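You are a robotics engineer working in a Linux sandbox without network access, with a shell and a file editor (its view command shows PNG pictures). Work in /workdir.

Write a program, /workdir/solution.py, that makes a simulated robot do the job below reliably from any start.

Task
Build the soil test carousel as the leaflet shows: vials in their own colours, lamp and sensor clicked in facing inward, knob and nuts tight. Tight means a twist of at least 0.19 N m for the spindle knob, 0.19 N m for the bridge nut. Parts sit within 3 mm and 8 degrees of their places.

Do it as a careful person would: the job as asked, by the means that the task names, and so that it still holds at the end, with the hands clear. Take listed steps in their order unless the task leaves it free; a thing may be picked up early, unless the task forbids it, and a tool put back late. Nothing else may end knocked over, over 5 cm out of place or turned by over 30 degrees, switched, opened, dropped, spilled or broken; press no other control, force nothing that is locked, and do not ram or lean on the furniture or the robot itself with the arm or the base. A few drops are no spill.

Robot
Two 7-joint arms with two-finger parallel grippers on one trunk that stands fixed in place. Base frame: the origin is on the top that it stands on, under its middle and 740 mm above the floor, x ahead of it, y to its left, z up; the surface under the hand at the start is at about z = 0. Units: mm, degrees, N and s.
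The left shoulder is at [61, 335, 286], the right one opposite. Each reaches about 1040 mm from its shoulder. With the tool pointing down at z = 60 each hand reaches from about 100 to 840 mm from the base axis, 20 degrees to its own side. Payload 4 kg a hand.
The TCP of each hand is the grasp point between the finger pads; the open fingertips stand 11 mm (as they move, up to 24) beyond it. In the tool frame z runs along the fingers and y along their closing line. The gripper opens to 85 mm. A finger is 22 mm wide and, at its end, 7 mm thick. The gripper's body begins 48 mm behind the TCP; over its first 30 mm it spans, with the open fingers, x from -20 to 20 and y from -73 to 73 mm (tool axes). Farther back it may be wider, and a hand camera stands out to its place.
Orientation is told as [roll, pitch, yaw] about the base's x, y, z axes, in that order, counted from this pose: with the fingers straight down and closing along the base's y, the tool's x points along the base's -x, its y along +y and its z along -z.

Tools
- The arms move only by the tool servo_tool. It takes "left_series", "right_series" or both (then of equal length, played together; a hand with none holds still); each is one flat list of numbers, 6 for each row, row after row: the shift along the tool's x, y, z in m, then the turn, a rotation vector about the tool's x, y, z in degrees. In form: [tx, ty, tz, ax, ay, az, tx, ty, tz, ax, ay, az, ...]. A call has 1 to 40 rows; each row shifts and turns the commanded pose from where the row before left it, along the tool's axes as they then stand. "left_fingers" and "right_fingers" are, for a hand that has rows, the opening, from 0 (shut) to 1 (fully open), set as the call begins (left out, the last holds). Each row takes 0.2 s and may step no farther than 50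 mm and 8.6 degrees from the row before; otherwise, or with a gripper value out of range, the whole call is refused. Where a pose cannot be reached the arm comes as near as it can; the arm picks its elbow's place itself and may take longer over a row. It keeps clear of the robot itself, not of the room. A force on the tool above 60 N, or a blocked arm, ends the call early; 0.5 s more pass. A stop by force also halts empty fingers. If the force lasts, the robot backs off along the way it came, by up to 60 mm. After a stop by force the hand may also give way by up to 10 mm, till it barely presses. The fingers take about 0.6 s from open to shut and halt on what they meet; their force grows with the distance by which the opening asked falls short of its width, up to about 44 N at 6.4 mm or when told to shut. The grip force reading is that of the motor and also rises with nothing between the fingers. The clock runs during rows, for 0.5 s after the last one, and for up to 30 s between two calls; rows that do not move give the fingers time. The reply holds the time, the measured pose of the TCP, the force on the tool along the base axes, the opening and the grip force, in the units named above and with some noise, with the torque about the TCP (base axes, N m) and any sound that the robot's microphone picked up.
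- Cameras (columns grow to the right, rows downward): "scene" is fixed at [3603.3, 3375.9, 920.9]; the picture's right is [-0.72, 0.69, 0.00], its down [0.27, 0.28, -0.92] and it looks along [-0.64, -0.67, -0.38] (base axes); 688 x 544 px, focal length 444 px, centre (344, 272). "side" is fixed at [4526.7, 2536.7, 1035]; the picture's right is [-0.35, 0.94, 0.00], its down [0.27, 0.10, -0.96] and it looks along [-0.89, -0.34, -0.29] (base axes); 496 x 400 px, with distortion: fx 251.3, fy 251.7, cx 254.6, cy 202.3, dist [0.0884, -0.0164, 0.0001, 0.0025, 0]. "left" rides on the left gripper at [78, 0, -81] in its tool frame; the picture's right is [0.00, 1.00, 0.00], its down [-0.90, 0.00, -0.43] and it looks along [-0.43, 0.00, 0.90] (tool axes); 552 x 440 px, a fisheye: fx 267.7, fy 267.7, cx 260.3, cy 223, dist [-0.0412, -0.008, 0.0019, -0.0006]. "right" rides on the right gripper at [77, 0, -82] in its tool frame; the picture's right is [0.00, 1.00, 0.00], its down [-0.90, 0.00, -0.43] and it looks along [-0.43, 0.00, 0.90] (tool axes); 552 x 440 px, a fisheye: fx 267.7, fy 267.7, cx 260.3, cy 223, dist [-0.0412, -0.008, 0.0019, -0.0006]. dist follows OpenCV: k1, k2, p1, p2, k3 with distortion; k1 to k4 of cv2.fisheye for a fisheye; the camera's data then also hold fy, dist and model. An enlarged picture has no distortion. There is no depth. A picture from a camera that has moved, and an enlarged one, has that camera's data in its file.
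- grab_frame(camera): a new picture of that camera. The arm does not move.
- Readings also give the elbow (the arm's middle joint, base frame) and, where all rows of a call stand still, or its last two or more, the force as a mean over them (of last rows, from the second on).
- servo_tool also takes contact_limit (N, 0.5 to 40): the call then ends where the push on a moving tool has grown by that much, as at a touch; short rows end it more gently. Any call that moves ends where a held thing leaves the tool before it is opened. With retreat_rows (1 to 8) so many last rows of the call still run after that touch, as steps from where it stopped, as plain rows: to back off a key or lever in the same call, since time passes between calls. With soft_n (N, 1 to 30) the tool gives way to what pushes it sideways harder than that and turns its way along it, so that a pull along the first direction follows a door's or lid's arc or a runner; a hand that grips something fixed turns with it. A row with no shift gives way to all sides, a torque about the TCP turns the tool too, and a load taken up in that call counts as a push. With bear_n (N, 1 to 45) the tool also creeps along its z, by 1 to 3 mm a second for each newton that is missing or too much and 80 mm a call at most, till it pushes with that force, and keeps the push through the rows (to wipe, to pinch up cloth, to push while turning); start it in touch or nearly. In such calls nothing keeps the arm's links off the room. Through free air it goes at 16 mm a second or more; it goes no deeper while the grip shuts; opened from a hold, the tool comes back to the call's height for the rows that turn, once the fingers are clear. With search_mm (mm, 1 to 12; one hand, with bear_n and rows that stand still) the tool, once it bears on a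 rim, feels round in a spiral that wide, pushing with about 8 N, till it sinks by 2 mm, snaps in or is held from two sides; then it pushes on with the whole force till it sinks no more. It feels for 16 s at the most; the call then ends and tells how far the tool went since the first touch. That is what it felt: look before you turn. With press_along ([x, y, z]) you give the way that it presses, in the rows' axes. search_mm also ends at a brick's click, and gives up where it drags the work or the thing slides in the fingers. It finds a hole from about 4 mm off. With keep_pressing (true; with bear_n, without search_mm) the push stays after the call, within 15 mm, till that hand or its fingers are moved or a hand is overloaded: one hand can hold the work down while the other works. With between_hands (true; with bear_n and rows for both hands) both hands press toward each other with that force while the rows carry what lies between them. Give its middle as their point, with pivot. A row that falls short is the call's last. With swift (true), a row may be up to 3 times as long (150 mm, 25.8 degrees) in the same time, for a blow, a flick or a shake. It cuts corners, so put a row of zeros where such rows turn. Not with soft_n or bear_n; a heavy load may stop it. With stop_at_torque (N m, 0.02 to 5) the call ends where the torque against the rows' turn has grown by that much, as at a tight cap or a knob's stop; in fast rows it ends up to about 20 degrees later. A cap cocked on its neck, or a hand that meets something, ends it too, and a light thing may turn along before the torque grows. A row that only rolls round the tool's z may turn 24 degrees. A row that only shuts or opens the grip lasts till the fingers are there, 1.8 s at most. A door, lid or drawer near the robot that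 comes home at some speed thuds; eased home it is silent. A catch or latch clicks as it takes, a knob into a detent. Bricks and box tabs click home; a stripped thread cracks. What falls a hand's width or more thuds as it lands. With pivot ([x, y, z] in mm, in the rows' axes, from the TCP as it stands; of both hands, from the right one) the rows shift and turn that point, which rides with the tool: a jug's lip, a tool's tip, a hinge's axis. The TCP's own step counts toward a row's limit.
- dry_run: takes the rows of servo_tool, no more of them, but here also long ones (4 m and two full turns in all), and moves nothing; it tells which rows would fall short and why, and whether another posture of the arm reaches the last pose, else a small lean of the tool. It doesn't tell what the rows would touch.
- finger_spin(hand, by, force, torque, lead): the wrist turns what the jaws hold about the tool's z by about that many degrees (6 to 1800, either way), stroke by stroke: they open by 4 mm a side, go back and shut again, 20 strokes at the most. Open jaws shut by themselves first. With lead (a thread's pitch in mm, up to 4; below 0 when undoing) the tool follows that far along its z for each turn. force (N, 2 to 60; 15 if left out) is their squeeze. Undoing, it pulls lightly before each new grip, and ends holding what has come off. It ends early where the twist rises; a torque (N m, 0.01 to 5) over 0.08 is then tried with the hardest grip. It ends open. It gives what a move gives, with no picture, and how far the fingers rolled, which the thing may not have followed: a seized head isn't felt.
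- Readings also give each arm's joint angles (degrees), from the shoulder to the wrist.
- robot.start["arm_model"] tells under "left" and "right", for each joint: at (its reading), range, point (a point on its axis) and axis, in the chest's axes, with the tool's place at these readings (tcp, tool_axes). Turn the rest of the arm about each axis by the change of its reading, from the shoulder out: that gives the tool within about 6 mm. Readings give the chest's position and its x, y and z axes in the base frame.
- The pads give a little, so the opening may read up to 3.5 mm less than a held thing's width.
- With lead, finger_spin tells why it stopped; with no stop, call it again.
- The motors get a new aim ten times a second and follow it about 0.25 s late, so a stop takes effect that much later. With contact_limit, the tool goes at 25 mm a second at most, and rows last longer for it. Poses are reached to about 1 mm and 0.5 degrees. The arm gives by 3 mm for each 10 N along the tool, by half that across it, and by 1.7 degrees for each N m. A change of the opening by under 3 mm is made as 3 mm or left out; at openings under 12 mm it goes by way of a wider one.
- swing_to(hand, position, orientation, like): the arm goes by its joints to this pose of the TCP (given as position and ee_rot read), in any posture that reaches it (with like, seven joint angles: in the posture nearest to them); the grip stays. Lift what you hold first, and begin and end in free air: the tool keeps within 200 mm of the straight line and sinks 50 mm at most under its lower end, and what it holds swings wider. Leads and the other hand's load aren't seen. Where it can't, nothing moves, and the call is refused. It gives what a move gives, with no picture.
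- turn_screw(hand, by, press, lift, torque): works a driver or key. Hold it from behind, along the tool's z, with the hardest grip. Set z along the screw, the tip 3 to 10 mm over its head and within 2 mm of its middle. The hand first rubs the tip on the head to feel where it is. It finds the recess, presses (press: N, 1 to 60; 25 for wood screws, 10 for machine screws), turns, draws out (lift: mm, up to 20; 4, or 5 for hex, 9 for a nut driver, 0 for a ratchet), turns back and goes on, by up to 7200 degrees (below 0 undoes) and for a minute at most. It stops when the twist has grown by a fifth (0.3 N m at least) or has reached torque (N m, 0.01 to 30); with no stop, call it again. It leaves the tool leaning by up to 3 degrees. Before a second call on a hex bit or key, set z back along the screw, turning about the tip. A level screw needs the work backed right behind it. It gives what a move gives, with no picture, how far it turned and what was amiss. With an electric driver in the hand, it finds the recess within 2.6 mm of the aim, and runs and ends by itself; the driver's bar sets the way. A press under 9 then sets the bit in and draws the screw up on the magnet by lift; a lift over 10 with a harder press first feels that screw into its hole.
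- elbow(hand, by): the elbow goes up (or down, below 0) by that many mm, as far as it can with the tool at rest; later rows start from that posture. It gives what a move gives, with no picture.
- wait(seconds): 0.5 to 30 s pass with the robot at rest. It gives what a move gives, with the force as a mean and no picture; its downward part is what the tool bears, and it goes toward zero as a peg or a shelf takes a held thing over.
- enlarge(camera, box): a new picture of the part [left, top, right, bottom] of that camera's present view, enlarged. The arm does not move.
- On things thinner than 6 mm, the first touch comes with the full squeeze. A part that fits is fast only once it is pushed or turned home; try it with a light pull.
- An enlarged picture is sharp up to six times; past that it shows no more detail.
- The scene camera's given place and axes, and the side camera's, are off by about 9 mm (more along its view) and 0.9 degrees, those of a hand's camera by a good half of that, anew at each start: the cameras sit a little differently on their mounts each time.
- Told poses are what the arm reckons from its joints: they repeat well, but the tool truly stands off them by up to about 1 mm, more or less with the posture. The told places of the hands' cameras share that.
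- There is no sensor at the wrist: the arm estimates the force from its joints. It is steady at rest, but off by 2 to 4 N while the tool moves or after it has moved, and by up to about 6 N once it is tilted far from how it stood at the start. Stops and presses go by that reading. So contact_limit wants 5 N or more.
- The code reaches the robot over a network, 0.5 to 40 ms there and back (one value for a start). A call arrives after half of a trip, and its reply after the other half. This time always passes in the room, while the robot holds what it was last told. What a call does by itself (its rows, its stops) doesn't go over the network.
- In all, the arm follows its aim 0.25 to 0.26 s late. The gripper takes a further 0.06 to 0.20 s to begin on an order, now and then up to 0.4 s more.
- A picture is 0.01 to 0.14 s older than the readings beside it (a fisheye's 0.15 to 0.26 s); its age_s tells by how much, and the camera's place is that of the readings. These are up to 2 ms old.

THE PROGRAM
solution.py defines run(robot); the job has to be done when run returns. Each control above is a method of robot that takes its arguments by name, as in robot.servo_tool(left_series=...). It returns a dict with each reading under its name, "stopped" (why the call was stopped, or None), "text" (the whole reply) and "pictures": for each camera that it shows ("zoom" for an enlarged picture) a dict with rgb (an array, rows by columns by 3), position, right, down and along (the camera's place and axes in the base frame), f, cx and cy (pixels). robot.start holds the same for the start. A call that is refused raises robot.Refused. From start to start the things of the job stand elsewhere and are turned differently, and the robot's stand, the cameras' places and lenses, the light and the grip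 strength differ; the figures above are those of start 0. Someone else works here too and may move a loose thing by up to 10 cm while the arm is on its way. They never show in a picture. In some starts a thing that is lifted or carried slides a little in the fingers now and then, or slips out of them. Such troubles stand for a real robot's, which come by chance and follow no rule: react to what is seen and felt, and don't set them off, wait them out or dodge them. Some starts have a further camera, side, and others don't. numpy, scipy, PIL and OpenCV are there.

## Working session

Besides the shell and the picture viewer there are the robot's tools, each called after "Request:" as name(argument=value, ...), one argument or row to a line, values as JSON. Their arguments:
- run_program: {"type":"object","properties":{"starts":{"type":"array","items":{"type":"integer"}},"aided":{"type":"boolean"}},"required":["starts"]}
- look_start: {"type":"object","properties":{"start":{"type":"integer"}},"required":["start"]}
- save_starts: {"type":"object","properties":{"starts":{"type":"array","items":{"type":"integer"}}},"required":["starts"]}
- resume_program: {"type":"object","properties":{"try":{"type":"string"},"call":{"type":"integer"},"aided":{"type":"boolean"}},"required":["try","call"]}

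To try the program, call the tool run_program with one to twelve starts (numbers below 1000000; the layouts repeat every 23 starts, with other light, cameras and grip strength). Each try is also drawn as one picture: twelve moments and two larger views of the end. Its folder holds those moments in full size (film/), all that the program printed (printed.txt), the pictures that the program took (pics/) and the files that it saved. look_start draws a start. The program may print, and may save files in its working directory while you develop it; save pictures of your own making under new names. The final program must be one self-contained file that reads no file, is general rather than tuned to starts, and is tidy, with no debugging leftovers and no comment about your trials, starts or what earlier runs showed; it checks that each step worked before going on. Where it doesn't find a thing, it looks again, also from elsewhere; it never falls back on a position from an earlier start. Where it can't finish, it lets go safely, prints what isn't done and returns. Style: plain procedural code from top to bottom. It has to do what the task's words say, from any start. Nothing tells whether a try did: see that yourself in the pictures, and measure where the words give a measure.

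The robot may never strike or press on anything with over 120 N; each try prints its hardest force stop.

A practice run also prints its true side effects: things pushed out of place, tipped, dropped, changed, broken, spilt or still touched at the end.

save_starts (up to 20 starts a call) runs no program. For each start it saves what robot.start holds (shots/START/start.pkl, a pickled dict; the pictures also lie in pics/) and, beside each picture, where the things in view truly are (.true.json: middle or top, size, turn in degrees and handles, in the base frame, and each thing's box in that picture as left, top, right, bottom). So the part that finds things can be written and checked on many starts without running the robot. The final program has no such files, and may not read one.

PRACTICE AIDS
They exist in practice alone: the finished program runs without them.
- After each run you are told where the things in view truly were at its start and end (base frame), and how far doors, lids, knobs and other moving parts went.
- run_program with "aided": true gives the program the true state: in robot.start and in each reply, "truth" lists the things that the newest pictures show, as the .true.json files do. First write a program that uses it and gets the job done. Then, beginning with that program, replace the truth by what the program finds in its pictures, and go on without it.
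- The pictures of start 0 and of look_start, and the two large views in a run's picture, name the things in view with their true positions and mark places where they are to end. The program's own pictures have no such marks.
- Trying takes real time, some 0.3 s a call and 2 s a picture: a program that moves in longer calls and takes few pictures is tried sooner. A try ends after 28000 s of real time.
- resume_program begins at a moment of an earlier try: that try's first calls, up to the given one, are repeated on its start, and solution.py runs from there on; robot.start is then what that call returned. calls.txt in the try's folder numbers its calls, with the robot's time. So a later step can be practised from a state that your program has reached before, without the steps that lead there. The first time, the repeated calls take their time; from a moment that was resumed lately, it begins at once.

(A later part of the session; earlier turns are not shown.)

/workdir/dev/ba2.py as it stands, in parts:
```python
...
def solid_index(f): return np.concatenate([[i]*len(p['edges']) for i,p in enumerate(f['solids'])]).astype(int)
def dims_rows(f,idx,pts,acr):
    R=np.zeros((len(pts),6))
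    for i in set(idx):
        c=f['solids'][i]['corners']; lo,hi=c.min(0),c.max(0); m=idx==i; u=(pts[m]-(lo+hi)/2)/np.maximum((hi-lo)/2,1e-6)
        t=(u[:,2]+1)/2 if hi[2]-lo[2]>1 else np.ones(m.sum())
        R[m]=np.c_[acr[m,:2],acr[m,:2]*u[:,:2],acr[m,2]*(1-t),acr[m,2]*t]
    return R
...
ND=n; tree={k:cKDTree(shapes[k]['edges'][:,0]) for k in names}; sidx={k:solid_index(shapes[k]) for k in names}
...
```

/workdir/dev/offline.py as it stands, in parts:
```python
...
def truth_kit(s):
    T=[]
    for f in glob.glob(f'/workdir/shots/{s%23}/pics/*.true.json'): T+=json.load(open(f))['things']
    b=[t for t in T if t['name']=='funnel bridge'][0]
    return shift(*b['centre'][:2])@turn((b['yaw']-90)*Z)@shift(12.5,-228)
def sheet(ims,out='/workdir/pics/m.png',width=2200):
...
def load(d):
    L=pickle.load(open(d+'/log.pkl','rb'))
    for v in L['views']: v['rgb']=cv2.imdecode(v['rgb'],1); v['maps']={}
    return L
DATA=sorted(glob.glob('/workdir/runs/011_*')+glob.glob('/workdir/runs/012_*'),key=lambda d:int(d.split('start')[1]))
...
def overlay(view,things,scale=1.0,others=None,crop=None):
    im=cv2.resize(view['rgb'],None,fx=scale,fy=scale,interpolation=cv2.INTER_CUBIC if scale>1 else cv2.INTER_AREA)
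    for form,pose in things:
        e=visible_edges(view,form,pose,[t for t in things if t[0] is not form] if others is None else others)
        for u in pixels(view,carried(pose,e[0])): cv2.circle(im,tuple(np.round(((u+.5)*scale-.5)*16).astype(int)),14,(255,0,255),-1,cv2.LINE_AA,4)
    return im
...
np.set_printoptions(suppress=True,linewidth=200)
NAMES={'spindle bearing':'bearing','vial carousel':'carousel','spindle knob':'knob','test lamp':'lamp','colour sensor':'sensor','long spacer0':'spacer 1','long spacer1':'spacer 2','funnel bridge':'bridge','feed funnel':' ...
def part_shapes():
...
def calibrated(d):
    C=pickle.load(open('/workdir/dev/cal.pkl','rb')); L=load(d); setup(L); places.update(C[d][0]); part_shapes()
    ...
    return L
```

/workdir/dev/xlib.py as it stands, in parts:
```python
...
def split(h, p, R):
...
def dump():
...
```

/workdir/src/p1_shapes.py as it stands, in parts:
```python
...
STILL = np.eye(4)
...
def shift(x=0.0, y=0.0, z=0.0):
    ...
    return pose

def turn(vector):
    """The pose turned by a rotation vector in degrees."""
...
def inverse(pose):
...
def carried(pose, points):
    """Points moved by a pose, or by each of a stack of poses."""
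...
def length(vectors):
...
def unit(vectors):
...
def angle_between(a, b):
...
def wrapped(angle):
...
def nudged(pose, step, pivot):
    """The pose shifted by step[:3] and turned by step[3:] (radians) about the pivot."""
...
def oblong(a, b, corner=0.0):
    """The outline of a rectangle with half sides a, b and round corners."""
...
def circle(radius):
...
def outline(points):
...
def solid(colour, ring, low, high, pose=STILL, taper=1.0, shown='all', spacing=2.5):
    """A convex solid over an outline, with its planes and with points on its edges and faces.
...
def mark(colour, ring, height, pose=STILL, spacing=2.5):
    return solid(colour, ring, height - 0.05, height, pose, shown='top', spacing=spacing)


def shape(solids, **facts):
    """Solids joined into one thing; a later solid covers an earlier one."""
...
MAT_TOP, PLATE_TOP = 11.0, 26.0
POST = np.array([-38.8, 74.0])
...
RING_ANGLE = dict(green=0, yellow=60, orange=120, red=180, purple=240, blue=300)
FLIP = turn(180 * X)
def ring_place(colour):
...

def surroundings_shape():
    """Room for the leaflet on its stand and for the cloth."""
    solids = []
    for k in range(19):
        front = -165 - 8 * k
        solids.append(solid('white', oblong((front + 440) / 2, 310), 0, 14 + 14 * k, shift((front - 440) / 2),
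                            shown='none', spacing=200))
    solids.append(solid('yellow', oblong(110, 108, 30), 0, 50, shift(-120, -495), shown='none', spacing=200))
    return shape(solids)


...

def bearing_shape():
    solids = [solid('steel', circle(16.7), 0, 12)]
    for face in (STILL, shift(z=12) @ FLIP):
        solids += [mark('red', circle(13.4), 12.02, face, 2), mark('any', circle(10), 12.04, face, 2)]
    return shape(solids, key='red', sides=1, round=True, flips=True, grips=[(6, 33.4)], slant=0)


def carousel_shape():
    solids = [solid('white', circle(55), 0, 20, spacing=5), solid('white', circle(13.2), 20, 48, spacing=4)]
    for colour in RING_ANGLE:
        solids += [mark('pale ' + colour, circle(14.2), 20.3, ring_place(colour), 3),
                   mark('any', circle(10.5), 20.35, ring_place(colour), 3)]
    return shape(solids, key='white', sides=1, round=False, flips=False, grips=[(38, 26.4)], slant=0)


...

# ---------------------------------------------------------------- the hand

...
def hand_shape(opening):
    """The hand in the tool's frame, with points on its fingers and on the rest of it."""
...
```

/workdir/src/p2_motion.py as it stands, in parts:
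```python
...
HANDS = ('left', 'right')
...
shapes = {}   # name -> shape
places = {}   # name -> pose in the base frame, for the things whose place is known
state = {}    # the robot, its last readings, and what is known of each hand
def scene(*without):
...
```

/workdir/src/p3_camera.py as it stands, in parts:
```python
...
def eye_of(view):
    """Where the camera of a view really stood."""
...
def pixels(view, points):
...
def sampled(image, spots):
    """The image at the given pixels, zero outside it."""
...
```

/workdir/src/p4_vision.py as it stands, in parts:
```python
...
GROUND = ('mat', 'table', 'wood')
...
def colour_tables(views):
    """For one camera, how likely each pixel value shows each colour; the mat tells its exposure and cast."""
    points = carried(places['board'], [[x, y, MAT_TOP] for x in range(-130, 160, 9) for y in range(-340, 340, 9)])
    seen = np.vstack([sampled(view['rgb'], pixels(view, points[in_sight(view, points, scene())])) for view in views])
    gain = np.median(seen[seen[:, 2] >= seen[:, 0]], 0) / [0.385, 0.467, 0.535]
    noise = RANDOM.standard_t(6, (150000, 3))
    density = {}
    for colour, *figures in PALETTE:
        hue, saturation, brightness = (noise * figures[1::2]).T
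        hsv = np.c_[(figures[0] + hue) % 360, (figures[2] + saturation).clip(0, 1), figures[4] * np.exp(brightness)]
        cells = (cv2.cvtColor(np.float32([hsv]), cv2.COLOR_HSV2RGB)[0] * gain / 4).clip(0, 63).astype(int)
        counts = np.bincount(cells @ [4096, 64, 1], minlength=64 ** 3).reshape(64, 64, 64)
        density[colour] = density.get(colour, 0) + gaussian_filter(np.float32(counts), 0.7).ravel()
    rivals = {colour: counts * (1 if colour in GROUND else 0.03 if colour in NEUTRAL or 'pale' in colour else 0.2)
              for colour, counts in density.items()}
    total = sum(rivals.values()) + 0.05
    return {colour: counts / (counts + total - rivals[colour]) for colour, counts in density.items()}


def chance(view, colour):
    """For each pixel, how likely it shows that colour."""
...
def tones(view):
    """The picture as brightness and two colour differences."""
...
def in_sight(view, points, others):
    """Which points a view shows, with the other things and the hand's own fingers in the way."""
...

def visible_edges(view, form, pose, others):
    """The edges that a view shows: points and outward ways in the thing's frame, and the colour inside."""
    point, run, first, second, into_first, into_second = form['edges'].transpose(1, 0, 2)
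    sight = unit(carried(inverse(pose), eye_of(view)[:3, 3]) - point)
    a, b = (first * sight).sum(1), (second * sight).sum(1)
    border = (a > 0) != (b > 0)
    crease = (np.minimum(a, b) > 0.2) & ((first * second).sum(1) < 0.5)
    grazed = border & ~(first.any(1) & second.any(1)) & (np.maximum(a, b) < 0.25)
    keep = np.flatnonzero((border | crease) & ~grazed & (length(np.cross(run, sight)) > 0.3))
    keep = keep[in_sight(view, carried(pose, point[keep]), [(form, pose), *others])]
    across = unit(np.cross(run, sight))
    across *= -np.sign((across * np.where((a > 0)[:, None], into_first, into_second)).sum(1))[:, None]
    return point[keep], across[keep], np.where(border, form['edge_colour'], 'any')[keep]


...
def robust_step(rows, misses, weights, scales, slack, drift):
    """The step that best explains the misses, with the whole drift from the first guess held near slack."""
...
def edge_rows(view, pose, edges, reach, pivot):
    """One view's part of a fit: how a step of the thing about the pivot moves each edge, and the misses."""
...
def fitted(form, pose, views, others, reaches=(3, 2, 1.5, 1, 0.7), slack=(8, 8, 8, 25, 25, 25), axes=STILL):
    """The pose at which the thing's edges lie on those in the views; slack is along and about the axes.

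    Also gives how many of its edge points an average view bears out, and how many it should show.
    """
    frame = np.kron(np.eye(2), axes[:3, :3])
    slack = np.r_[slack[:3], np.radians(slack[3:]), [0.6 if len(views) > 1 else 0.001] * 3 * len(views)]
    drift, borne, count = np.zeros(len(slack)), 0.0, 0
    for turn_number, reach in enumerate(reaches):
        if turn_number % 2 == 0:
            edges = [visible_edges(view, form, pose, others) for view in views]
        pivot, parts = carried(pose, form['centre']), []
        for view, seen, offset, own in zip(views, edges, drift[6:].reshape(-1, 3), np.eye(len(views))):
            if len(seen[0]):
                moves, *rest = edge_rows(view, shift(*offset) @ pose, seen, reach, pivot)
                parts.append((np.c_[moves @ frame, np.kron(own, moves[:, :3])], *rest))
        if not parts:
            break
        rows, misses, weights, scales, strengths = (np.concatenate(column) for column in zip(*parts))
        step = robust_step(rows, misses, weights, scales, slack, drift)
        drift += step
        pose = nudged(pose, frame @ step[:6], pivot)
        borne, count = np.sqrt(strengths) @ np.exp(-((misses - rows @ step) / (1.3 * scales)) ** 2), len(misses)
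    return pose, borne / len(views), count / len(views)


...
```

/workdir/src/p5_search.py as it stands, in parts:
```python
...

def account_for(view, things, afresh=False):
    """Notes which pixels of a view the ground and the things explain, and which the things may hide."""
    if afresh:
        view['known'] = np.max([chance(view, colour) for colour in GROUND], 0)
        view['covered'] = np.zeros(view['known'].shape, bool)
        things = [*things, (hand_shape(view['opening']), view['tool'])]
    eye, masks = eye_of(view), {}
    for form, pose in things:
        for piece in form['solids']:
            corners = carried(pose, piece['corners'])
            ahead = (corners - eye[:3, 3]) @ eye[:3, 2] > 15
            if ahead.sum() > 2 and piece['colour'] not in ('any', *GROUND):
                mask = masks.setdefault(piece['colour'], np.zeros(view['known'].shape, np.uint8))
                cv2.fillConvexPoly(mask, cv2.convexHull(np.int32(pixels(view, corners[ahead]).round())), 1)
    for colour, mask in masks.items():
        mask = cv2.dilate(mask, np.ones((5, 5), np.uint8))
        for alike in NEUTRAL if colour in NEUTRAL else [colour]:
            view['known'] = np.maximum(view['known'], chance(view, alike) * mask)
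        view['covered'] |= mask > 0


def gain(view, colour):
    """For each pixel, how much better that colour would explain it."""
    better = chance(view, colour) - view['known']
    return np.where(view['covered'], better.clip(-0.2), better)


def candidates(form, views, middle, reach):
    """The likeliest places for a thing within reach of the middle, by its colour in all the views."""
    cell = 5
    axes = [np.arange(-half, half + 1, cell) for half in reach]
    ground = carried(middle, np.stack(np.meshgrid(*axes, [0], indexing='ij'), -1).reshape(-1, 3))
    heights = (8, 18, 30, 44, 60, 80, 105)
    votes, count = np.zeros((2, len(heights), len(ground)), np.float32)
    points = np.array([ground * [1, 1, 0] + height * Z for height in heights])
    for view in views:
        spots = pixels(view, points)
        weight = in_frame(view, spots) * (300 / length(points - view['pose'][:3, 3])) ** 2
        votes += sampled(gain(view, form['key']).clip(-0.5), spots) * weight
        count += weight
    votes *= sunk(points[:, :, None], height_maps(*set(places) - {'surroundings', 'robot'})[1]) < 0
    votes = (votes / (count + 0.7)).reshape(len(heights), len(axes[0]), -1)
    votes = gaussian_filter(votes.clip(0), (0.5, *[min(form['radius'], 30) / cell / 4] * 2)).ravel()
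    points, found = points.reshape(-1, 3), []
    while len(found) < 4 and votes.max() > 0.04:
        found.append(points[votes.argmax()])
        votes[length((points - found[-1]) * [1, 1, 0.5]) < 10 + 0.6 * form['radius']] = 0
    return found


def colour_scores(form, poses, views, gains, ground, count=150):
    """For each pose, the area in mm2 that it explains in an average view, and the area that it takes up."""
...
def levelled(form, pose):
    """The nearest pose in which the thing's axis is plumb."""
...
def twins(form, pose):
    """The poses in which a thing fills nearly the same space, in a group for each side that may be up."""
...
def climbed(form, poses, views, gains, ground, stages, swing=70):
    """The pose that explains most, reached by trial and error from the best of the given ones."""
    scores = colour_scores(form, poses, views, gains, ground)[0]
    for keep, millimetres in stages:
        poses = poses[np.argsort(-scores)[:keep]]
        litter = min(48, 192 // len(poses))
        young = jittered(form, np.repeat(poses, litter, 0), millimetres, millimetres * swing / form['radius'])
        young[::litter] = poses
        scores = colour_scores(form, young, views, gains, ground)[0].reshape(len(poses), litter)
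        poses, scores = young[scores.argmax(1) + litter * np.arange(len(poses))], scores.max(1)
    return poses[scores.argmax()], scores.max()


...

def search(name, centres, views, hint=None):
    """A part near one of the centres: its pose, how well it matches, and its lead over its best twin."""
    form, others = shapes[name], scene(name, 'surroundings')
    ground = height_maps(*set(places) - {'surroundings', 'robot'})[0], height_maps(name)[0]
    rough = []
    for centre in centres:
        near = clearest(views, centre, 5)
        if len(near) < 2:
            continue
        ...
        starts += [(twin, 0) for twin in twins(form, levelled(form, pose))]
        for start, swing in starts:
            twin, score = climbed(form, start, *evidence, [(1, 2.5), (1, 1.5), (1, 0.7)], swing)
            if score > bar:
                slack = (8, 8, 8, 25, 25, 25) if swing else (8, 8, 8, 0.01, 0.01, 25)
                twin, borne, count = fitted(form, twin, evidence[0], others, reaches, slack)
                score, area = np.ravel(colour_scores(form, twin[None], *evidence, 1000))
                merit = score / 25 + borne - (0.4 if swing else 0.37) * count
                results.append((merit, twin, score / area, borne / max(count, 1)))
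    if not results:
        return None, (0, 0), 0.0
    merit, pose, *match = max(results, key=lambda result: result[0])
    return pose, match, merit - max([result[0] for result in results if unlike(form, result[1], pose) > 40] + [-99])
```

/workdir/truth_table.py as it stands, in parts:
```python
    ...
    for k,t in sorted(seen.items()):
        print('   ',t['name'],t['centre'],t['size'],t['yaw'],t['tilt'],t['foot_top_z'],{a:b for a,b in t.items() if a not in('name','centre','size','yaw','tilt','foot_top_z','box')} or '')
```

```bash
cd /workdir && python - <<'EOF'
p=open('/workdir/src/p1_shapes.py').read()
p=p.replace("""    solids.append(solid('yellow', oblong(110, 108, 30), 0, 50, shift(-120, -495), shown='none', spacing=200))
""","""    cloth = outline([(110, -80), (110, 10), (38, 100), (-13, 110), (-92, 84), (-120, -50), (-105, -88), (0, -102)])
    solids += [solid(colour, cloth, 0, height, shift(-122, -496), shown='none', spacing=200)
               for colour, height in [('yellow', 15), ('any', 50)]]
""").replace("'pale ' + colour","colour")
open('/workdir/src/p1_shapes.py','w').write(p)
p=open('/workdir/src/p4_vision.py').read()
p=p.replace("'pale ","'").replace(" or 'pale' in colour","")
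p=p.replace("""            edges = [visible_edges(view, form, pose, others) for view in views]
""","""            edges = [visible_edges(view, form, pose, others, reach > 4) for view in views]
""")
p=p.replace("def visible_edges(view, form, pose, others):","def visible_edges(view, form, pose, others, rough=False):")
p=p.replace("""    keep = np.flatnonzero((border | crease) & ~grazed & (length(np.cross(run, sight)) > 0.3))
""","""    wanted = border & (form['edge_colour'] != 'any') if rough else border | crease
    keep = np.flatnonzero(wanted & ~grazed & (length(np.cross(run, sight)) > 0.3))
""")
open('/workdir/src/p4_vision.py','w').write(p)
p=open('/workdir/src/p5_search.py').read()
a=p.index("def account_for("); b=p.index("def candidates(")
p=p[:a]+'''def account_for(view, things, afresh=False):
    """Notes which pixels of a view the ground and the things explain, and which the things may hide."""
    if afresh:
        spots = np.int32(pixels(view, mat_rim(view)).round())
        mat = cv2.fillPoly(np.zeros(view['rgb'].shape[:2], np.uint8), [spots], 1)
        view['known'] = np.max([chance(view, 'wood'), chance(view, 'mat') * cv2.dilate(mat, np.ones((9, 9))),
                                chance(view, 'table') * (1 - cv2.erode(mat, np.ones((9, 9))))], 0)
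        view['covered'] = np.zeros(mat.shape, bool)
        things = [*things, (hand_shape(view['opening']), view['tool'])]
    eye, masks = eye_of(view), {}
    for form, pose in things:
        for piece in form['solids']:
            corners = carried(pose, piece['corners'])
            ahead = (corners - eye[:3, 3]) @ eye[:3, 2] > 15
            if ahead.sum() > 2 and piece['colour'] not in ('any', *GROUND):
                mask = masks.setdefault(piece['colour'], np.zeros(view['known'].shape, np.uint8))
                cv2.fillConvexPoly(mask, cv2.convexHull(np.int32(pixels(view, corners[ahead]).round())), 1)
    for colour, mask in masks.items():
        mask = cv2.dilate(mask, np.ones((5, 5)))
        for alike in NEUTRAL if colour in NEUTRAL else [colour]:
            view['known'] = np.maximum(view['known'], chance(view, alike) * mask)
        view['covered'] |= mask > 0


def mat_rim(view):
    """The part of the mat's rim that lies ahead of the camera."""
    corners = carried(places['board'] @ shift(12.5, 0, MAT_TOP), np.c_[oblong(156, 356), np.zeros(4)])
    rim = np.linspace(corners, np.roll(corners, -1, 0), 30, axis=1).reshape(-1, 3)
    eye = eye_of(view)
    return rim + eye[:3, 2] * (15 - (rim - eye[:3, 3]) @ eye[:3, 2]).clip(0)[:, None]


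def gain(view, colour):
    """For each pixel, how much better that colour would explain it; steel may mirror anything."""
    better = chance(view, colour) - view['known']
    return np.where(view['covered'] | (colour == 'steel'), better.clip(-0.25), better)


'''+p[b:]
p=p.replace("""    scores = colour_scores(form, poses, views, gains, ground)[0]
    for keep""","""    scores = colour_scores(form, poses, views, gains, ground, 150 if len(poses) > 100 else 1000)[0]
    for keep""")
open('/workdir/src/p5_search.py','w').write(p)
EOF
(python dev/t6.py 0 1 2 3 4 5 7 > /tmp/a.txt & python dev/t6.py 8 10 12 13 14 19 20 >/tmp/b.txt; wait; cat /tmp/a.txt /tmp/b.txt)
```

```text
0 [] 32
1 blue vial    2 [-0.   0.3  0.2] 180 0 [0.51 0.68] 1.4 0.3 1.2
1 [] 31
2 [] 33
3 [] 29
4 [] 31
5 green vial   2 [0.6 0.4 1.1] 180 0 [0.68 0.64] 1.2 0.3 1.3
5 [] 29
7 green vial   3 [ 1.   4.4 -4.9] 0 0 [0.24 0.63] 7.3 0.2 1.0
7 [] 31
8 [] 30
10 sensor       4 [-7.3 -3.   0.2] 103 78 [0.57 0.58] 2.3 0.3 3.9
10 [] 35
12 [] 32
13 funnel       4 [-0.7  0.6  1.8] 91 67 [0.77 0.44] 26.1 0.3 1.4
13 [] 32
14 purple vial  2 [-1.   0.6  1.6] 180 0 [0.51 0.6 ] 0.4 0.2 1.0
14 [] 32
19 [] 31
20 [] 31
```

```bash
cd /workdir && cat > dev/t14.py <<'EOF'
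exec(open('/workdir/dev/offline.py').read())
for d in [d for d in DATA if d.split('start')[1] in sys.argv[1:]]:
    s=int(d.split('start')[1]); L=calibrated(d); places.update({k:v for k,v in pickle.load(open(f'dev/survey{s}.pkl','rb')).items()}); R={}
    corr=places['board']@inverse(truth_kit(s))
    for tag,T in L['truth'].items():
        if tag not in NAMES: continue
        n=NAMES[tag]; f=shapes[n]; V=[v for v in L['views'] if v['tag']==tag]; c=carried(corr,T['centre'])
        if n[-1] in '12': n=min([n[:-1]+'1',n[:-1]+'2'],key=lambda k:length(places[k][:3,3]-c))
        if len(V)<2: print(s,n,'no views'); continue
        for v in V: account_for(v,scene(n),True)
        p,m,lead=search(n,[carried(places[n],f['centre'])],V,places[n])
        if p is None: print(s,n,'NONE'); continue
        e=carried(p,f['centre'])-c; tilt=angle_between(p[:3,2],Z); dt=tilt-T['tilt']
        if f['flips']: dt=min(abs(dt),abs(180-tilt-T['tilt']))
        yaw=wrapped(np.degrees(np.arctan2(p[1,0],p[0,0]))-T['yaw']+90) if n=='carousel' else 0
        R[n]=(tag,p,e,dt,m,lead,T['tilt'])
        if length(e)>3 or abs(dt)>3 or abs(yaw)>2 or m[1]<.45 or lead<3: print(s,f'{n:12s}',e.round(1),round(tilt),T['tilt'],round(yaw),np.round(m,2),round(lead,1))
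    pickle.dump(R,open(f'dev/close{s}.pkl','wb'))
EOF
(python dev/t14.py 0 1 2 3 4 5 7 > /tmp/a.txt & python dev/t14.py 8 10 12 13 14 19 20 >/tmp/b.txt; wait; cat /tmp/a.txt /tmp/b.txt)
cat > dev/t15.py <<'EOF'
import pickle,glob,numpy as np
np.set_printoptions(suppress=True,linewidth=200,precision=2)
S={}
for f in glob.glob('dev/close*.pkl'):
    for n,r in pickle.load(open(f,'rb')).items(): S.setdefault(n.rstrip('12 ').split()[-1]+(' up' if r[6]<5 else ' lying'),[]).append([*r[2],r[3],*r[4],r[5]])
for k,a in sorted(S.items()): a=np.array(a); print(f'{k:14s}',len(a),'med',np.median(a,0),'mad',np.median(abs(a-np.median(a,0)),0)[:4]*1.5,'min',a.min(0)[4:])
EOF
python dev/t15.py
```

```text
0 sensor       [ 0.5 -0.3 -0.7] 90 90 0 [0.81 0.49] 0.9
2 orange vial  [ 0.3  0.6 -0.1] 180 0 0 [0.65 0.58] 2.2
3 sensor       [ 0.1 -0.5 -1.4] 90 90 0 [0.79 0.49] 0.1
4 green vial   [ 0.5  1.1 -0.1] 177 0 0 [0.62 0.73] 4.1
5 red vial     [-0.5  0.9 -0.3] 2 0 0 [0.69 0.57] 2.0
5 purple vial  [-0.4  1.1 -0.9] 0 0 0 [0.57 0.59] 2.1
5 spacer 2     [-2.  -1.7 -1.5] 4 0 0 [0.32 0.54] 116.4
7 orange vial  [ 1.   1.4 -1.5] 90 89 0 [0.8  0.42] 9.7
7 blue vial    [-1.3  1.5 -4.2] 86 89 0 [0.69 0.36] 1.6
7 purple vial  [-1.6  1.1 -2.8] 0 0 0 [0.6  0.59] 2.3
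7 spacer 2     [-2.   0.5 -3.5] 0 0 0 [0.26 0.57] 118.2
7 nut 1        [-0.6 -0.5  1. ] 0 0 0 [0.56 0.41] 31.8
8 sensor       [-0.2 -0.2 -0.8] 90 90 0 [0.73 0.52] 0.4
8 nut 2        [-0.4 -0.1  0.6] 0 0 0 [0.58 0.44] 20.8
12 green vial   [-1.3 -0.7 -1.1] 0 0 0 [0.61 0.59] 1.8
13 orange vial  [ 0.6  0.4 -0. ] 2 0 0 [0.61 0.6 ] 0.2
13 yellow vial  [-0.3  1.  -3.7] 87 89 0 [0.69 0.54] 21.2
13 funnel       [-1.5 -2.3 -1.8] 88 67 0 [0.85 0.28] 28.3
14 orange vial  [ 1.3 -3.5  0.8] 0 0 0 [0.44 0.59] 7.1
14 yellow vial  [ 0.7 -3.7  1.3] 179 0 0 [0.39 0.62] 1.2
14 green vial   [ 0.5 -3.7 -0.5] 0 0 0 [0.51 0.56] 8.4
14 purple vial  [-0.1 -2.1 -1.2] 2 0 0 [0.39 0.61] 2.7
14 bridge       [-0.4 -2.7 -2.6] 180 0 0 [0.66 0.51] 248.5
14 sensor       [ 0.9 -2.9 -0.5] 84 84 0 [0.68 0.64] 11.7
19 nut 1        [1.  0.2 3.1] 180 180 0 [0.35 0.55] 123.9
20 nut 1        [-0.2 -0.5  0.4] 0 0 0 [0.45 0.4 ] 27.8
bearing lying  4 med [  0.06   0.32  -0.4    0.37   0.42   0.55 125.34] mad [0.38 0.63 0.24 0.27] min [  0.32   0.53 124.74]
bearing up     10 med [ -0.07  -0.19   0.34   0.     0.57   0.61 136.81] mad [0.27 0.78 0.25 0.  ] min [  0.28   0.53 124.17]
bridge up      14 med [  0.01  -0.06  -1.3    0.     0.84   0.53 287.69] mad [0.4  0.47 0.43 0.  ] min [  0.66   0.5  248.54]
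carousel up    14 med [ -0.09   0.03  -0.12   0.     0.66   0.63 502.76] mad [0.66 0.37 0.44 0.  ] min [  0.54   0.61 458.29]
funnel lying   3 med [-0.44  0.44 -0.89 -0.07  0.92  0.48 59.1 ] mad [0.87 0.74 0.79 0.21] min [ 0.85  0.28 28.28]
funnel up      11 med [  0.06  -0.31  -0.57   0.     0.93   0.72 100.1 ] mad [0.54 0.46 0.9  0.  ] min [ 0.74  0.62 57.75]
knob up        14 med [-0.15  0.07  1.4   0.    0.85  0.59 29.95] mad [0.63 0.32 0.65 0.  ] min [ 0.79  0.57 19.39]
lamp lying     14 med [ 0.13 -0.02 -1.98 -0.2   0.74  0.58 10.03] mad [0.65 0.52 0.4  0.76] min [0.54 0.52 5.88]
nut lying      1 med [  1.     0.25   3.05  -0.     0.35   0.55 123.92] mad [0. 0. 0. 0.] min [  0.35   0.55 123.92]
nut up         11 med [-0.24  0.28  0.62  0.    0.54  0.46 29.38] mad [0.5  0.65 0.52 0.  ] min [ 0.44  0.4  20.77]
sensor lying   14 med [-0.18 -0.08 -0.99 -0.12  0.79  0.64 17.3 ] mad [0.65 0.65 0.67 0.33] min [0.68 0.49 0.12]
spacer up      28 med [ -0.13  -0.14  -1.51   0.     0.34   0.58 122.6 ] mad [0.76 0.62 0.79 0.  ] min [  0.23   0.5  116.45]
vial lying     7 med [-0.3   0.97 -2.27 -0.51  0.7   0.54 18.11] mad [0.97 0.83 1.15 1.58] min [0.68 0.36 1.56]
vial up        77 med [-0.25 -0.08 -0.33  1.62  0.6   0.61  7.23] mad [0.64 1.04 0.78 1.73] min [0.33 0.51 0.17]
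```

```bash
cd /workdir && cat > dev/ba3.py <<'EOF'
src=open('/workdir/dev/ba2.py').read(); exec(src[:src.index('runs=[]')])
items={}
for d in DATA:
    s=int(d.split('start')[1]); L=calibrated(d); R=pickle.load(open(f'dev/close{s}.pkl','rb')); others=pickle.load(open(f'dev/survey{s}.pkl','rb'))
    for n,(tag,p,e,dt,m,lead,tilt) in R.items():
        if s in(14,) or abs(dt)>5 or (tilt==0 and p[2,2]<0 and not shapes[n]['flips']): continue
        k={'knob':'nut 1','nut 2':'nut 1','spacer 2':'spacer 1','sensor':'lamp'}.get(n,'red vial' if 'vial' in n else n)
        f=shapes[n]; T=L['truth'][tag]
        if tilt==0:
            p=levelled(f,p); p=shift(z=T['foot_top_z'][0]-carried(p,f['corners'])[:,2].min())@p
        else: p=shift(z=-e[2])@p
        items.setdefault(k,[]).append(dict(f=f,p=p,up=tilt==0,V=[v for v in L['views'] if v['tag']==tag],state={h:dict(state[h]) for h in HANDS},others=[(shapes[j],q) for j,q in others.items() if j not in(n,'surroundings')],drift=np.zeros(12)))
for k,its in items.items():
    f=shapes[k]; ND=6*len(f['solids']); n=ND+12*len(its); tree=cKDTree(f['edges'][:,0]); sidx=solid_index(f)
    slack=np.r_[np.tile([1e-3,1e-3,1,1,1,1] if f['round'] else [.5,.5,1,1,1,1],len(f['solids'])),np.concatenate([[3,3,.1 if i['up'] else .4,*[1e-5 if i['up'] else .05]*2,.05,*[.7]*6] for i in its])]
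    for reach in (2,1.5,1.2,1,1):
        A,M,W,S=[],[],[],[]; drift=np.r_[np.zeros(ND),np.concatenate([i['drift'] for i in its])]
        for j,i in enumerate(its):
            state.update(i['state']); piv=carried(i['p'],f['centre'])
            for q,v in enumerate(i['V']):
                p=shift(*i['drift'][6+3*q:9+3*q])@i['p']; e=visible_edges(v,i['f'],p,i['others'])
                if not len(e[0]): continue
                mv,miss,w,sc,_=edge_rows(v,p,e,reach,piv); r=np.zeros((len(mv),n)); o=ND+12*j; r[:,o:o+6]=mv; r[:,o+6+3*q:o+9+3*q]=mv[:,:3]
                idx=sidx[tree.query(e[0])[1]]; r[np.arange(len(mv))[:,None],6*idx[:,None]+np.arange(6)]=dims_rows(f,idx,e[0],e[1])
                A.append(r);M.append(miss);W.append(w);S.append(sc)
        x=robust_step(*map(np.concatenate,(A,M,W,S)),slack,drift)
        for j,i in enumerate(its):
            st=x[ND+12*j:][:12]; i['drift']+=st; i['p']=nudged(i['p'],st[:6],carried(i['p'],f['centre']))
    for i,p in enumerate(f['solids']):
        if k=='carousel' and i>5: break
        c=p['corners']; lo,hi=c.min(0),c.max(0); print(k,i,p['colour'],(np.r_[(lo+hi)[:2]/2,(hi-lo)[:2]/2,lo[2],hi[2]]+x[6*i:][:6]).round(2),x[6*i:][:6].round(1))
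EOF
python dev/ba3.py
```

```text
Shell command timed out.
Tool interaction exceeded 880.0 seconds.
```

```bash

```

```text
(no output)
```

```bash
cd /workdir && free -m && pkill -f ba3.py; cat /sys/fs/cgroup/memory.max 2>/dev/null; python - <<'EOF'
p=open('/workdir/dev/ba3.py').read()
p=p.replace("        items.setdefault","        for v in L['views']: v['maps']={}\n        items.setdefault")
p=p.replace("state={h:dict(state[h]) for h in HANDS}","state=ST").replace("    for n,(tag","    ST={h:dict(state[h]) for h in HANDS}\n    for n,(tag")
p=p.replace("A.append(r);","v['maps']={}; A.append(sp.csr_matrix(r));")
p=p.replace("        x=robust_step(*map(np.concatenate,(A,M,W,S)),slack,drift)","""        A=sp.vstack(A); M,W,S=map(np.concatenate,(M,W,S)); x=np.zeros(n)
        for _ in range(4):
            t=W/(1+((M-A@x)/S)**2)**2; x=np.linalg.solve((A.T@sp.diags(t)@A).toarray()+np.diag(slack**-2.),A.T@(t*M)-drift/slack**2)""")
open('/workdir/dev/ba3.py','w').write(p)
EOF
ulimit -v 3500000; OMP_NUM_THREADS=1 timeout 400 python dev/ba3.py
```

```text
               total        used        free      shared  buff/cache   available
Mem:            3984         248        3835          13          49        3736
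Swap:              0           0           0
bearing 0 steel [-0.    0.   16.81 16.81  0.72 11.9 ] [-0.   0.   0.1  0.1  0.7 -0.1]
bearing 1 red [ 0.    0.   13.42 13.42 11.97 12.78] [ 0.   0.  -0.  -0.   0.   0.8]
bearing 2 any [ 0.   -0.    9.87  9.9  11.99 11.99] [ 0.  -0.  -0.2 -0.1  0.  -0. ]
bearing 3 red [ 0.    0.   13.48 13.55 -0.02  0.24] [0.  0.  0.1 0.1 0.  0.2]
bearing 4 any [-0.   -0.    9.91  9.97 -0.04  0.89] [-0.  -0.  -0.1 -0.1  0.   0.9]
carousel 0 white [-0.   -0.03 55.   54.97  0.69 19.59] [-0.  -0.  -0.1 -0.1  0.7 -0.4]
carousel 1 white [ 0.03 -0.02 13.36 13.34 19.7  47.61] [ 0.  -0.   0.1  0.1 -0.3 -0.4]
carousel 2 green [39.01  0.01 14.5  14.49 20.25 20.42] [0.  0.  0.3 0.3 0.  0.1]
carousel 3 any [39.02  0.   10.62 10.65 20.3  20.19] [ 0.   0.   0.1  0.1  0.  -0.2]
carousel 4 yellow [19.51 33.79 14.48 14.47 20.25 20.36] [0.  0.  0.3 0.3 0.  0.1]
carousel 5 any [19.5  33.79 10.45 10.44 20.3  20.38] [-0.   0.  -0.1 -0.1  0.   0. ]
red vial 0 red [ 0.   -0.    8.76  8.75  0.8  51.53] [ 0.  -0.  -0.  -0.   0.8 -1. ]
red vial 1 white [-0.    0.    8.92  8.92 21.78 32.03] [-0.   0.  -0.1 -0.1  0.8 -0.7]
red vial 2 red [-0.    0.    7.04  7.05 52.47 51.64] [-0.   0.   0.2  0.2  0.  -0.9]
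spacer 1 0 steel [ 0.    0.    8.92  8.95  0.37 80.49] [ 0.   0.  -0.1 -0.1  0.4 -0.5]
spacer 1 1 black [-0.   -0.    3.68  3.67 80.97 79.86] [-0.  -0.   0.2  0.2  0.  -1.2]
spacer 1 2 black [ 0.    0.    3.76  3.83 -0.02  1.13] [0.  0.  0.3 0.3 0.  1.1]
bridge 0 black [ 0.05  0.01 13.71 87.61 -0.06  7.79] [ 0.   0.  -0.3 -0.4 -0.1 -0.2]
bridge 1 any [  0.05 -74.     4.36   4.36   7.97   8.07] [ 0.  -0.  -0.2 -0.1  0.   0. ]
bridge 2 any [-0.03  0.09  7.21  6.92  7.97  7.74] [-0.   0.1  0.5  0.2  0.  -0.3]
bridge 3 any [ 0.05 73.98  4.36  4.38  7.97  8.14] [ 0.  -0.  -0.1 -0.1  0.   0.1]
bridge 4 any [ 0.03 73.88  4.45  4.44 -0.02 -0.43] [ 0.  -0.1 -0.1 -0.1  0.  -0.5]
bridge 5 any [-0.11 -0.05  6.79  6.91 -0.02  1.03] [-0.1 -0.1  0.1  0.2  0.   1. ]
bridge 6 any [ -0.05 -73.92   4.44   4.39  -0.02  -0.09] [-0.   0.1 -0.1 -0.1  0.  -0.1]
funnel 0 orange [-0.   -0.    5.55  5.71  0.59  8.99] [-0.  -0.  -0.3 -0.1  0.6 -1. ]
funnel 1 orange [-0.   -0.   22.04 22.05  8.43 37.62] [-0.  -0.  -0.   0.  -1.6  0.6]
funnel 2 orange [-0.    0.   22.   22.   37.7  51.98] [-0.   0.  -0.  -0.   0.7 -0. ]
funnel 3 orange [ 0.   -0.   19.48 19.48 51.97 51.94] [ 0.  -0.   0.1  0.1  0.  -0.1]
nut 1 0 brass [ 0.   -0.    7.46  7.5   0.61 11.2 ] [ 0.  -0.   0.3  0.3  0.6  1.2]
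nut 1 1 black [-0.    0.   12.69 12.67 11.27 23.79] [-0.   0.   0.3  0.2  1.3 -0.2]
nut 1 2 any [-0.    0.    3.43  3.45 23.97 23.08] [-0.   0.  -0.1 -0.1  0.  -0.9]
nut 1 3 any [ 0.    0.    3.52  3.42 -0.02 -0.71] [ 0.   0.   0.  -0.1  0.  -0.7]
lamp 0 brass [ 0.02 -0.16  8.89  3.71  0.39  8.23] [ 0.  -0.2 -0.1 -0.3  0.4  0.2]
lamp 1 yellow [-0.14 -0.31 14.78 11.77  8.06 52.19] [-0.1 -0.3 -0.2 -0.5  0.1  0.2]
lamp 2 black [-0.12 13.98  7.67  2.4  31.39 46.73] [-0.1 -0.5 -0.1  0.2  0.2 -0.1]
lamp 3 white [ 0.07 16.78  6.59  0.05 32.13 45.67] [ 0.1  0.   0.3  0.  -0.6  0.4]
```

```bash
cd /workdir && python - <<'EOF'
p=open('/workdir/src/p1_shapes.py').read()
a=p.index("def bearing_shape():"); b=p.index("# ---------------------------------------------------------------- the hand")
p=p[:a]+'''def part(solids, key, grips, **facts):
    """A loose part: its telling colour and the heights and widths at which it may be gripped.

    It may be round, may go in either way up (flips), may look alike from several sides, may go in
    with the tool slanted, and may have a telltale way from which to see which way round it is.
    """
    usual = dict(round=True, flips=False, sides=1, slant=0, telltale=None, mouth=None)
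    return shape(solids, key=key, grips=grips, **{**usual, **facts})


def bearing_shape():
    solids = [solid('steel', circle(16.8), 0.2, 11.8)]
    for face in (STILL, shift(z=12) @ FLIP):
        solids += [mark('red', circle(13.45), 12.02, face, 2), mark('any', circle(9.9), 12.04, face, 2)]
    return part(solids, 'red', [(6, 33.4)], flips=True)


def carousel_shape():
    solids = [solid('white', circle(54.9), 0.3, 19.8, spacing=5), solid('white', circle(13.3), 19.8, 47.7, spacing=4)]
    for colour in RING_ANGLE:
        solids += [mark(colour, circle(14.45), 20.3, ring_place(colour), 3),
                   mark('any', circle(10.5), 20.35, ring_place(colour), 3)]
    return part(solids, 'white', [(38, 26.4)], round=False)


def nut_shape(colour):
    solids = [solid('brass', circle(7.4), 0.3, 11.2, spacing=2), solid(colour, circle(12.6), 11.2, 23.8, spacing=2),
              mark('any', circle(3.6), 23.82, spacing=2), mark('any', circle(3.5), -0.28, FLIP, 2)]
    return part(solids, colour, [(17.5, 25.2)])


def vial_shape(colour):
    solids = [solid(colour, circle(8.73), 0.4, 51.6), solid('white', circle(8.9), 21.8, 32, shown='side'),
              mark(colour, circle(7.05), 51.62)]
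    return part(solids, colour, [(41, 17.8), (26, 18), (12, 17.8)], slant=20, telltale=Z, mouth=(7.9, 51.6))


def module_shape(colour):
    """The lamp or the sensor, with its lens toward y."""
    lens = shift(z=39) @ turn(-90 * X)
    solids = [solid('brass', oblong(8.9, 3.8, 1), 0.3, 8.1, spacing=2), solid(colour, oblong(14.9, 11.9, 3.5), 8.1, 52.1, spacing=3),
              solid('black', circle(7.7), 11.9, 16.8, lens, spacing=2), mark('white', circle(6.5), 16.9, lens, 2)]
    return part(solids, colour, [(39, 30), (28, 30)], round=False, sides=4, telltale=Y)


def spacer_shape():
    solids = [solid('steel', circle(8.92), 0.4, 80.6, spacing=3),
              mark('black', circle(3.8), 80.62, spacing=2), mark('black', circle(3.8), -0.38, FLIP, 2)]
    return part(solids, 'steel', [(68, 18), (40.5, 18), (13, 18)], flips=True, slant=30)


def bridge_shape():
    """The bridge, with its length along y."""
    solids = [solid('black', oblong(13.75, 87.7, 5), 0.1, 7.9, spacing=4)]
    for face in (STILL, shift(z=8) @ FLIP):
        solids += [mark('any', circle(radius), 7.92, face @ shift(y=y), 2)
                   for y, radius in [(-POST[1], 4.37), (0, 7), (POST[1], 4.37)]]
    return part(solids, 'black', [(4, 28)], round=False, flips=True, slant=20)


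def funnel_shape():
    solids = [solid('orange', circle(5.65), 0.3, 9), solid('orange', circle(5.65), 9, 37.6, taper=22 / 5.65, spacing=3),
              solid('orange', circle(22), 37.6, 52, spacing=3), mark('orange', circle(19.45), 52.02, spacing=3)]
    return part(solids, 'orange', [(45, 44)], slant=40, telltale=Z)


'''+p[b:]
open('/workdir/src/p1_shapes.py','w').write(p)
p=open('/workdir/src/p5_search.py').read()
p=p.replace('''def search(name''','''def mouth_evidence(form, pose, views, others):
    """Above zero where the pictures show the open end dark inside, and the shut end even."""
    evidence = 0.0
    radius, height = form['mouth']
    ring = np.c_[circle(radius), np.full(len(circle(radius)), height + 0.3)]
    for sign, end in zip((1, -1), twins(form, pose)):
        rim, inside = carried(end[0], ring), carried(end[0], ring * [0.6, 0.6, 1])
        for view in views:
            facing = unit(eye_of(view)[:3, 3] - rim.mean(0)) @ end[0, :3, 2]
            if facing > 0.25 and in_sight(view, rim, others).mean() > 0.7:
                outer, inner = (sampled(tones(view), pixels(view, points))[:, 0] + 5 for points in (rim, inside))
                evidence += sign * facing * (np.clip(np.log(np.median(outer) / np.quantile(inner, 0.3)), 0, 0.4) - 0.17)
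    return evidence


def search(name''')
p=p.replace("""                results.append((merit,""","""                merit += 60 * mouth_evidence(form, twin, evidence[0], others) if form['mouth'] else 0
                results.append((merit,""")
open('/workdir/src/p5_search.py','w').write(p)
EOF
export OMP_NUM_THREADS=1; (timeout 500 python dev/t14.py 0 1 2 3 4 5 7 > /tmp/a.txt & timeout 500 python dev/t14.py 8 10 12 13 14 19 20 >/tmp/b.txt; wait; cat /tmp/a.txt /tmp/b.txt); python dev/t15.py
```

```text
2 funnel       [ 0.9 -2.1  3.3] 77 66 0 [0.86 0.22] 26.6
3 bearing      [ 0.5  1.2 -3.4] 163 23 0 [0.18 0.49] 115.7
7 spacer 2     [-2.   0.5 -2.8] 180 0 0 [0.26 0.53] 115.7
8 spacer 2     [-0.9 -1.2 -2.6] 0 0 0 [0.38 0.54] 122.0
13 funnel       [-0.8 -3.7 -2.3] 93 67 0 [0.76 0.21] 119.2
14 orange vial  [ 1.3 -3.3  1. ] 0 0 0 [0.43 0.61] 60.1
14 yellow vial  [ 0.7 -2.9  0.6] 0 0 0 [0.39 0.61] 43.2
14 green vial   [ 0.5 -3.3  0.6] 0 0 0 [0.57 0.56] 54.0
14 bridge       [-0.4 -2.8 -1.5] 180 0 0 [0.7  0.54] 261.7
14 sensor       [ 1.  -3.2  0.1] 84 84 0 [0.71 0.74] 14.4
bearing lying  4 med [  0.08   0.43  -0.94   0.36   0.2    0.54 125.06] mad [0.54 0.84 1.07 0.25] min [  0.18   0.49 115.68]
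bearing up     10 med [ -0.07  -0.15   0.28   0.     0.34   0.62 140.56] mad [0.35 0.77 0.53 0.  ] min [  0.12   0.55 124.99]
bridge up      14 med [  0.    -0.07  -0.25   0.     0.86   0.58 299.84] mad [0.32 0.31 0.4  0.  ] min [  0.7    0.54 261.67]
carousel up    14 med [ -0.08   0.04   0.1    0.     0.66   0.74 561.13] mad [0.64 0.36 0.33 0.  ] min [  0.55   0.72 356.43]
funnel lying   3 med [ -0.24  -2.12   0.31  10.63   0.86   0.22 119.22] mad [ 0.9   2.41  3.91 16.01] min [ 0.76  0.21 26.59]
funnel up      11 med [ -0.02  -0.37  -0.32   0.     0.94   0.75 102.29] mad [0.46 0.39 0.89 0.  ] min [ 0.74  0.58 67.26]
knob up        14 med [-0.24  0.17  0.81  0.    0.86  0.64 37.99] mad [0.56 0.53 0.38 0.  ] min [ 0.8   0.61 21.25]
lamp lying     14 med [ 0.02  0.15 -0.32 -0.11  0.76  0.6  13.4 ] mad [0.51 0.79 0.34 0.45] min [0.55 0.56 8.18]
nut lying      1 med [  0.78  -0.2    1.07  -0.     0.42   0.57 127.33] mad [0. 0. 0. 0.] min [  0.42   0.57 127.33]
nut up         11 med [-0.29  0.11  0.58  0.    0.53  0.48 30.94] mad [0.56 0.7  0.55 0.  ] min [ 0.42  0.45 23.45]
sensor lying   14 med [-0.25 -0.16  0.15 -0.24  0.82  0.69 19.59] mad [0.62 0.5  0.64 0.28] min [0.71 0.57 5.99]
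spacer up      28 med [ -0.05  -0.17  -0.79   0.     0.34   0.54 122.26] mad [0.57 0.53 0.54 0.  ] min [  0.22   0.48 115.68]
vial lying     7 med [ 0.13  0.67 -0.13 -0.14  0.86  0.73 36.28] mad [0.65 0.62 1.12 0.08] min [ 0.78  0.68 13.52]
vial up        77 med [-0.19 -0.24 -0.26  0.    0.64  0.64 62.47] mad [0.44 0.39 0.47 0.  ] min [ 0.39  0.56 43.2 ]
```

```bash
cd /workdir && sed -i 's/return solid(colour, ring, height - 0.05, height/return solid(colour, ring, height - 0.6, height/' src/p1_shapes.py && cat > dev/t16.py <<'EOF'
exec(open('/workdir/dev/offline.py').read())
ims=[]
for a in sys.argv[1:]:
    s,n=a.split(':'); L=calibrated([d for d in DATA if d.endswith(f'start{s}')][0]); tag,p=pickle.load(open(f'dev/close{s}.pkl','rb'))[n][:2]
    for v in [v for v in L['views'] if v['tag']==tag]:
        account_for(v,scene(),True); ims+=[overlay(v,[(shapes[n],p)],.8,[]),np.dstack([cv2.resize(np.uint8(gain(v,shapes[n]['key'])*127+127),None,fx=.8,fy=.8)]*3)]
sheet(ims,width=1770)
EOF
timeout 200 python dev/t16.py 2:funnel 13:funnel 20:funnel
```

```text
(no output)
```

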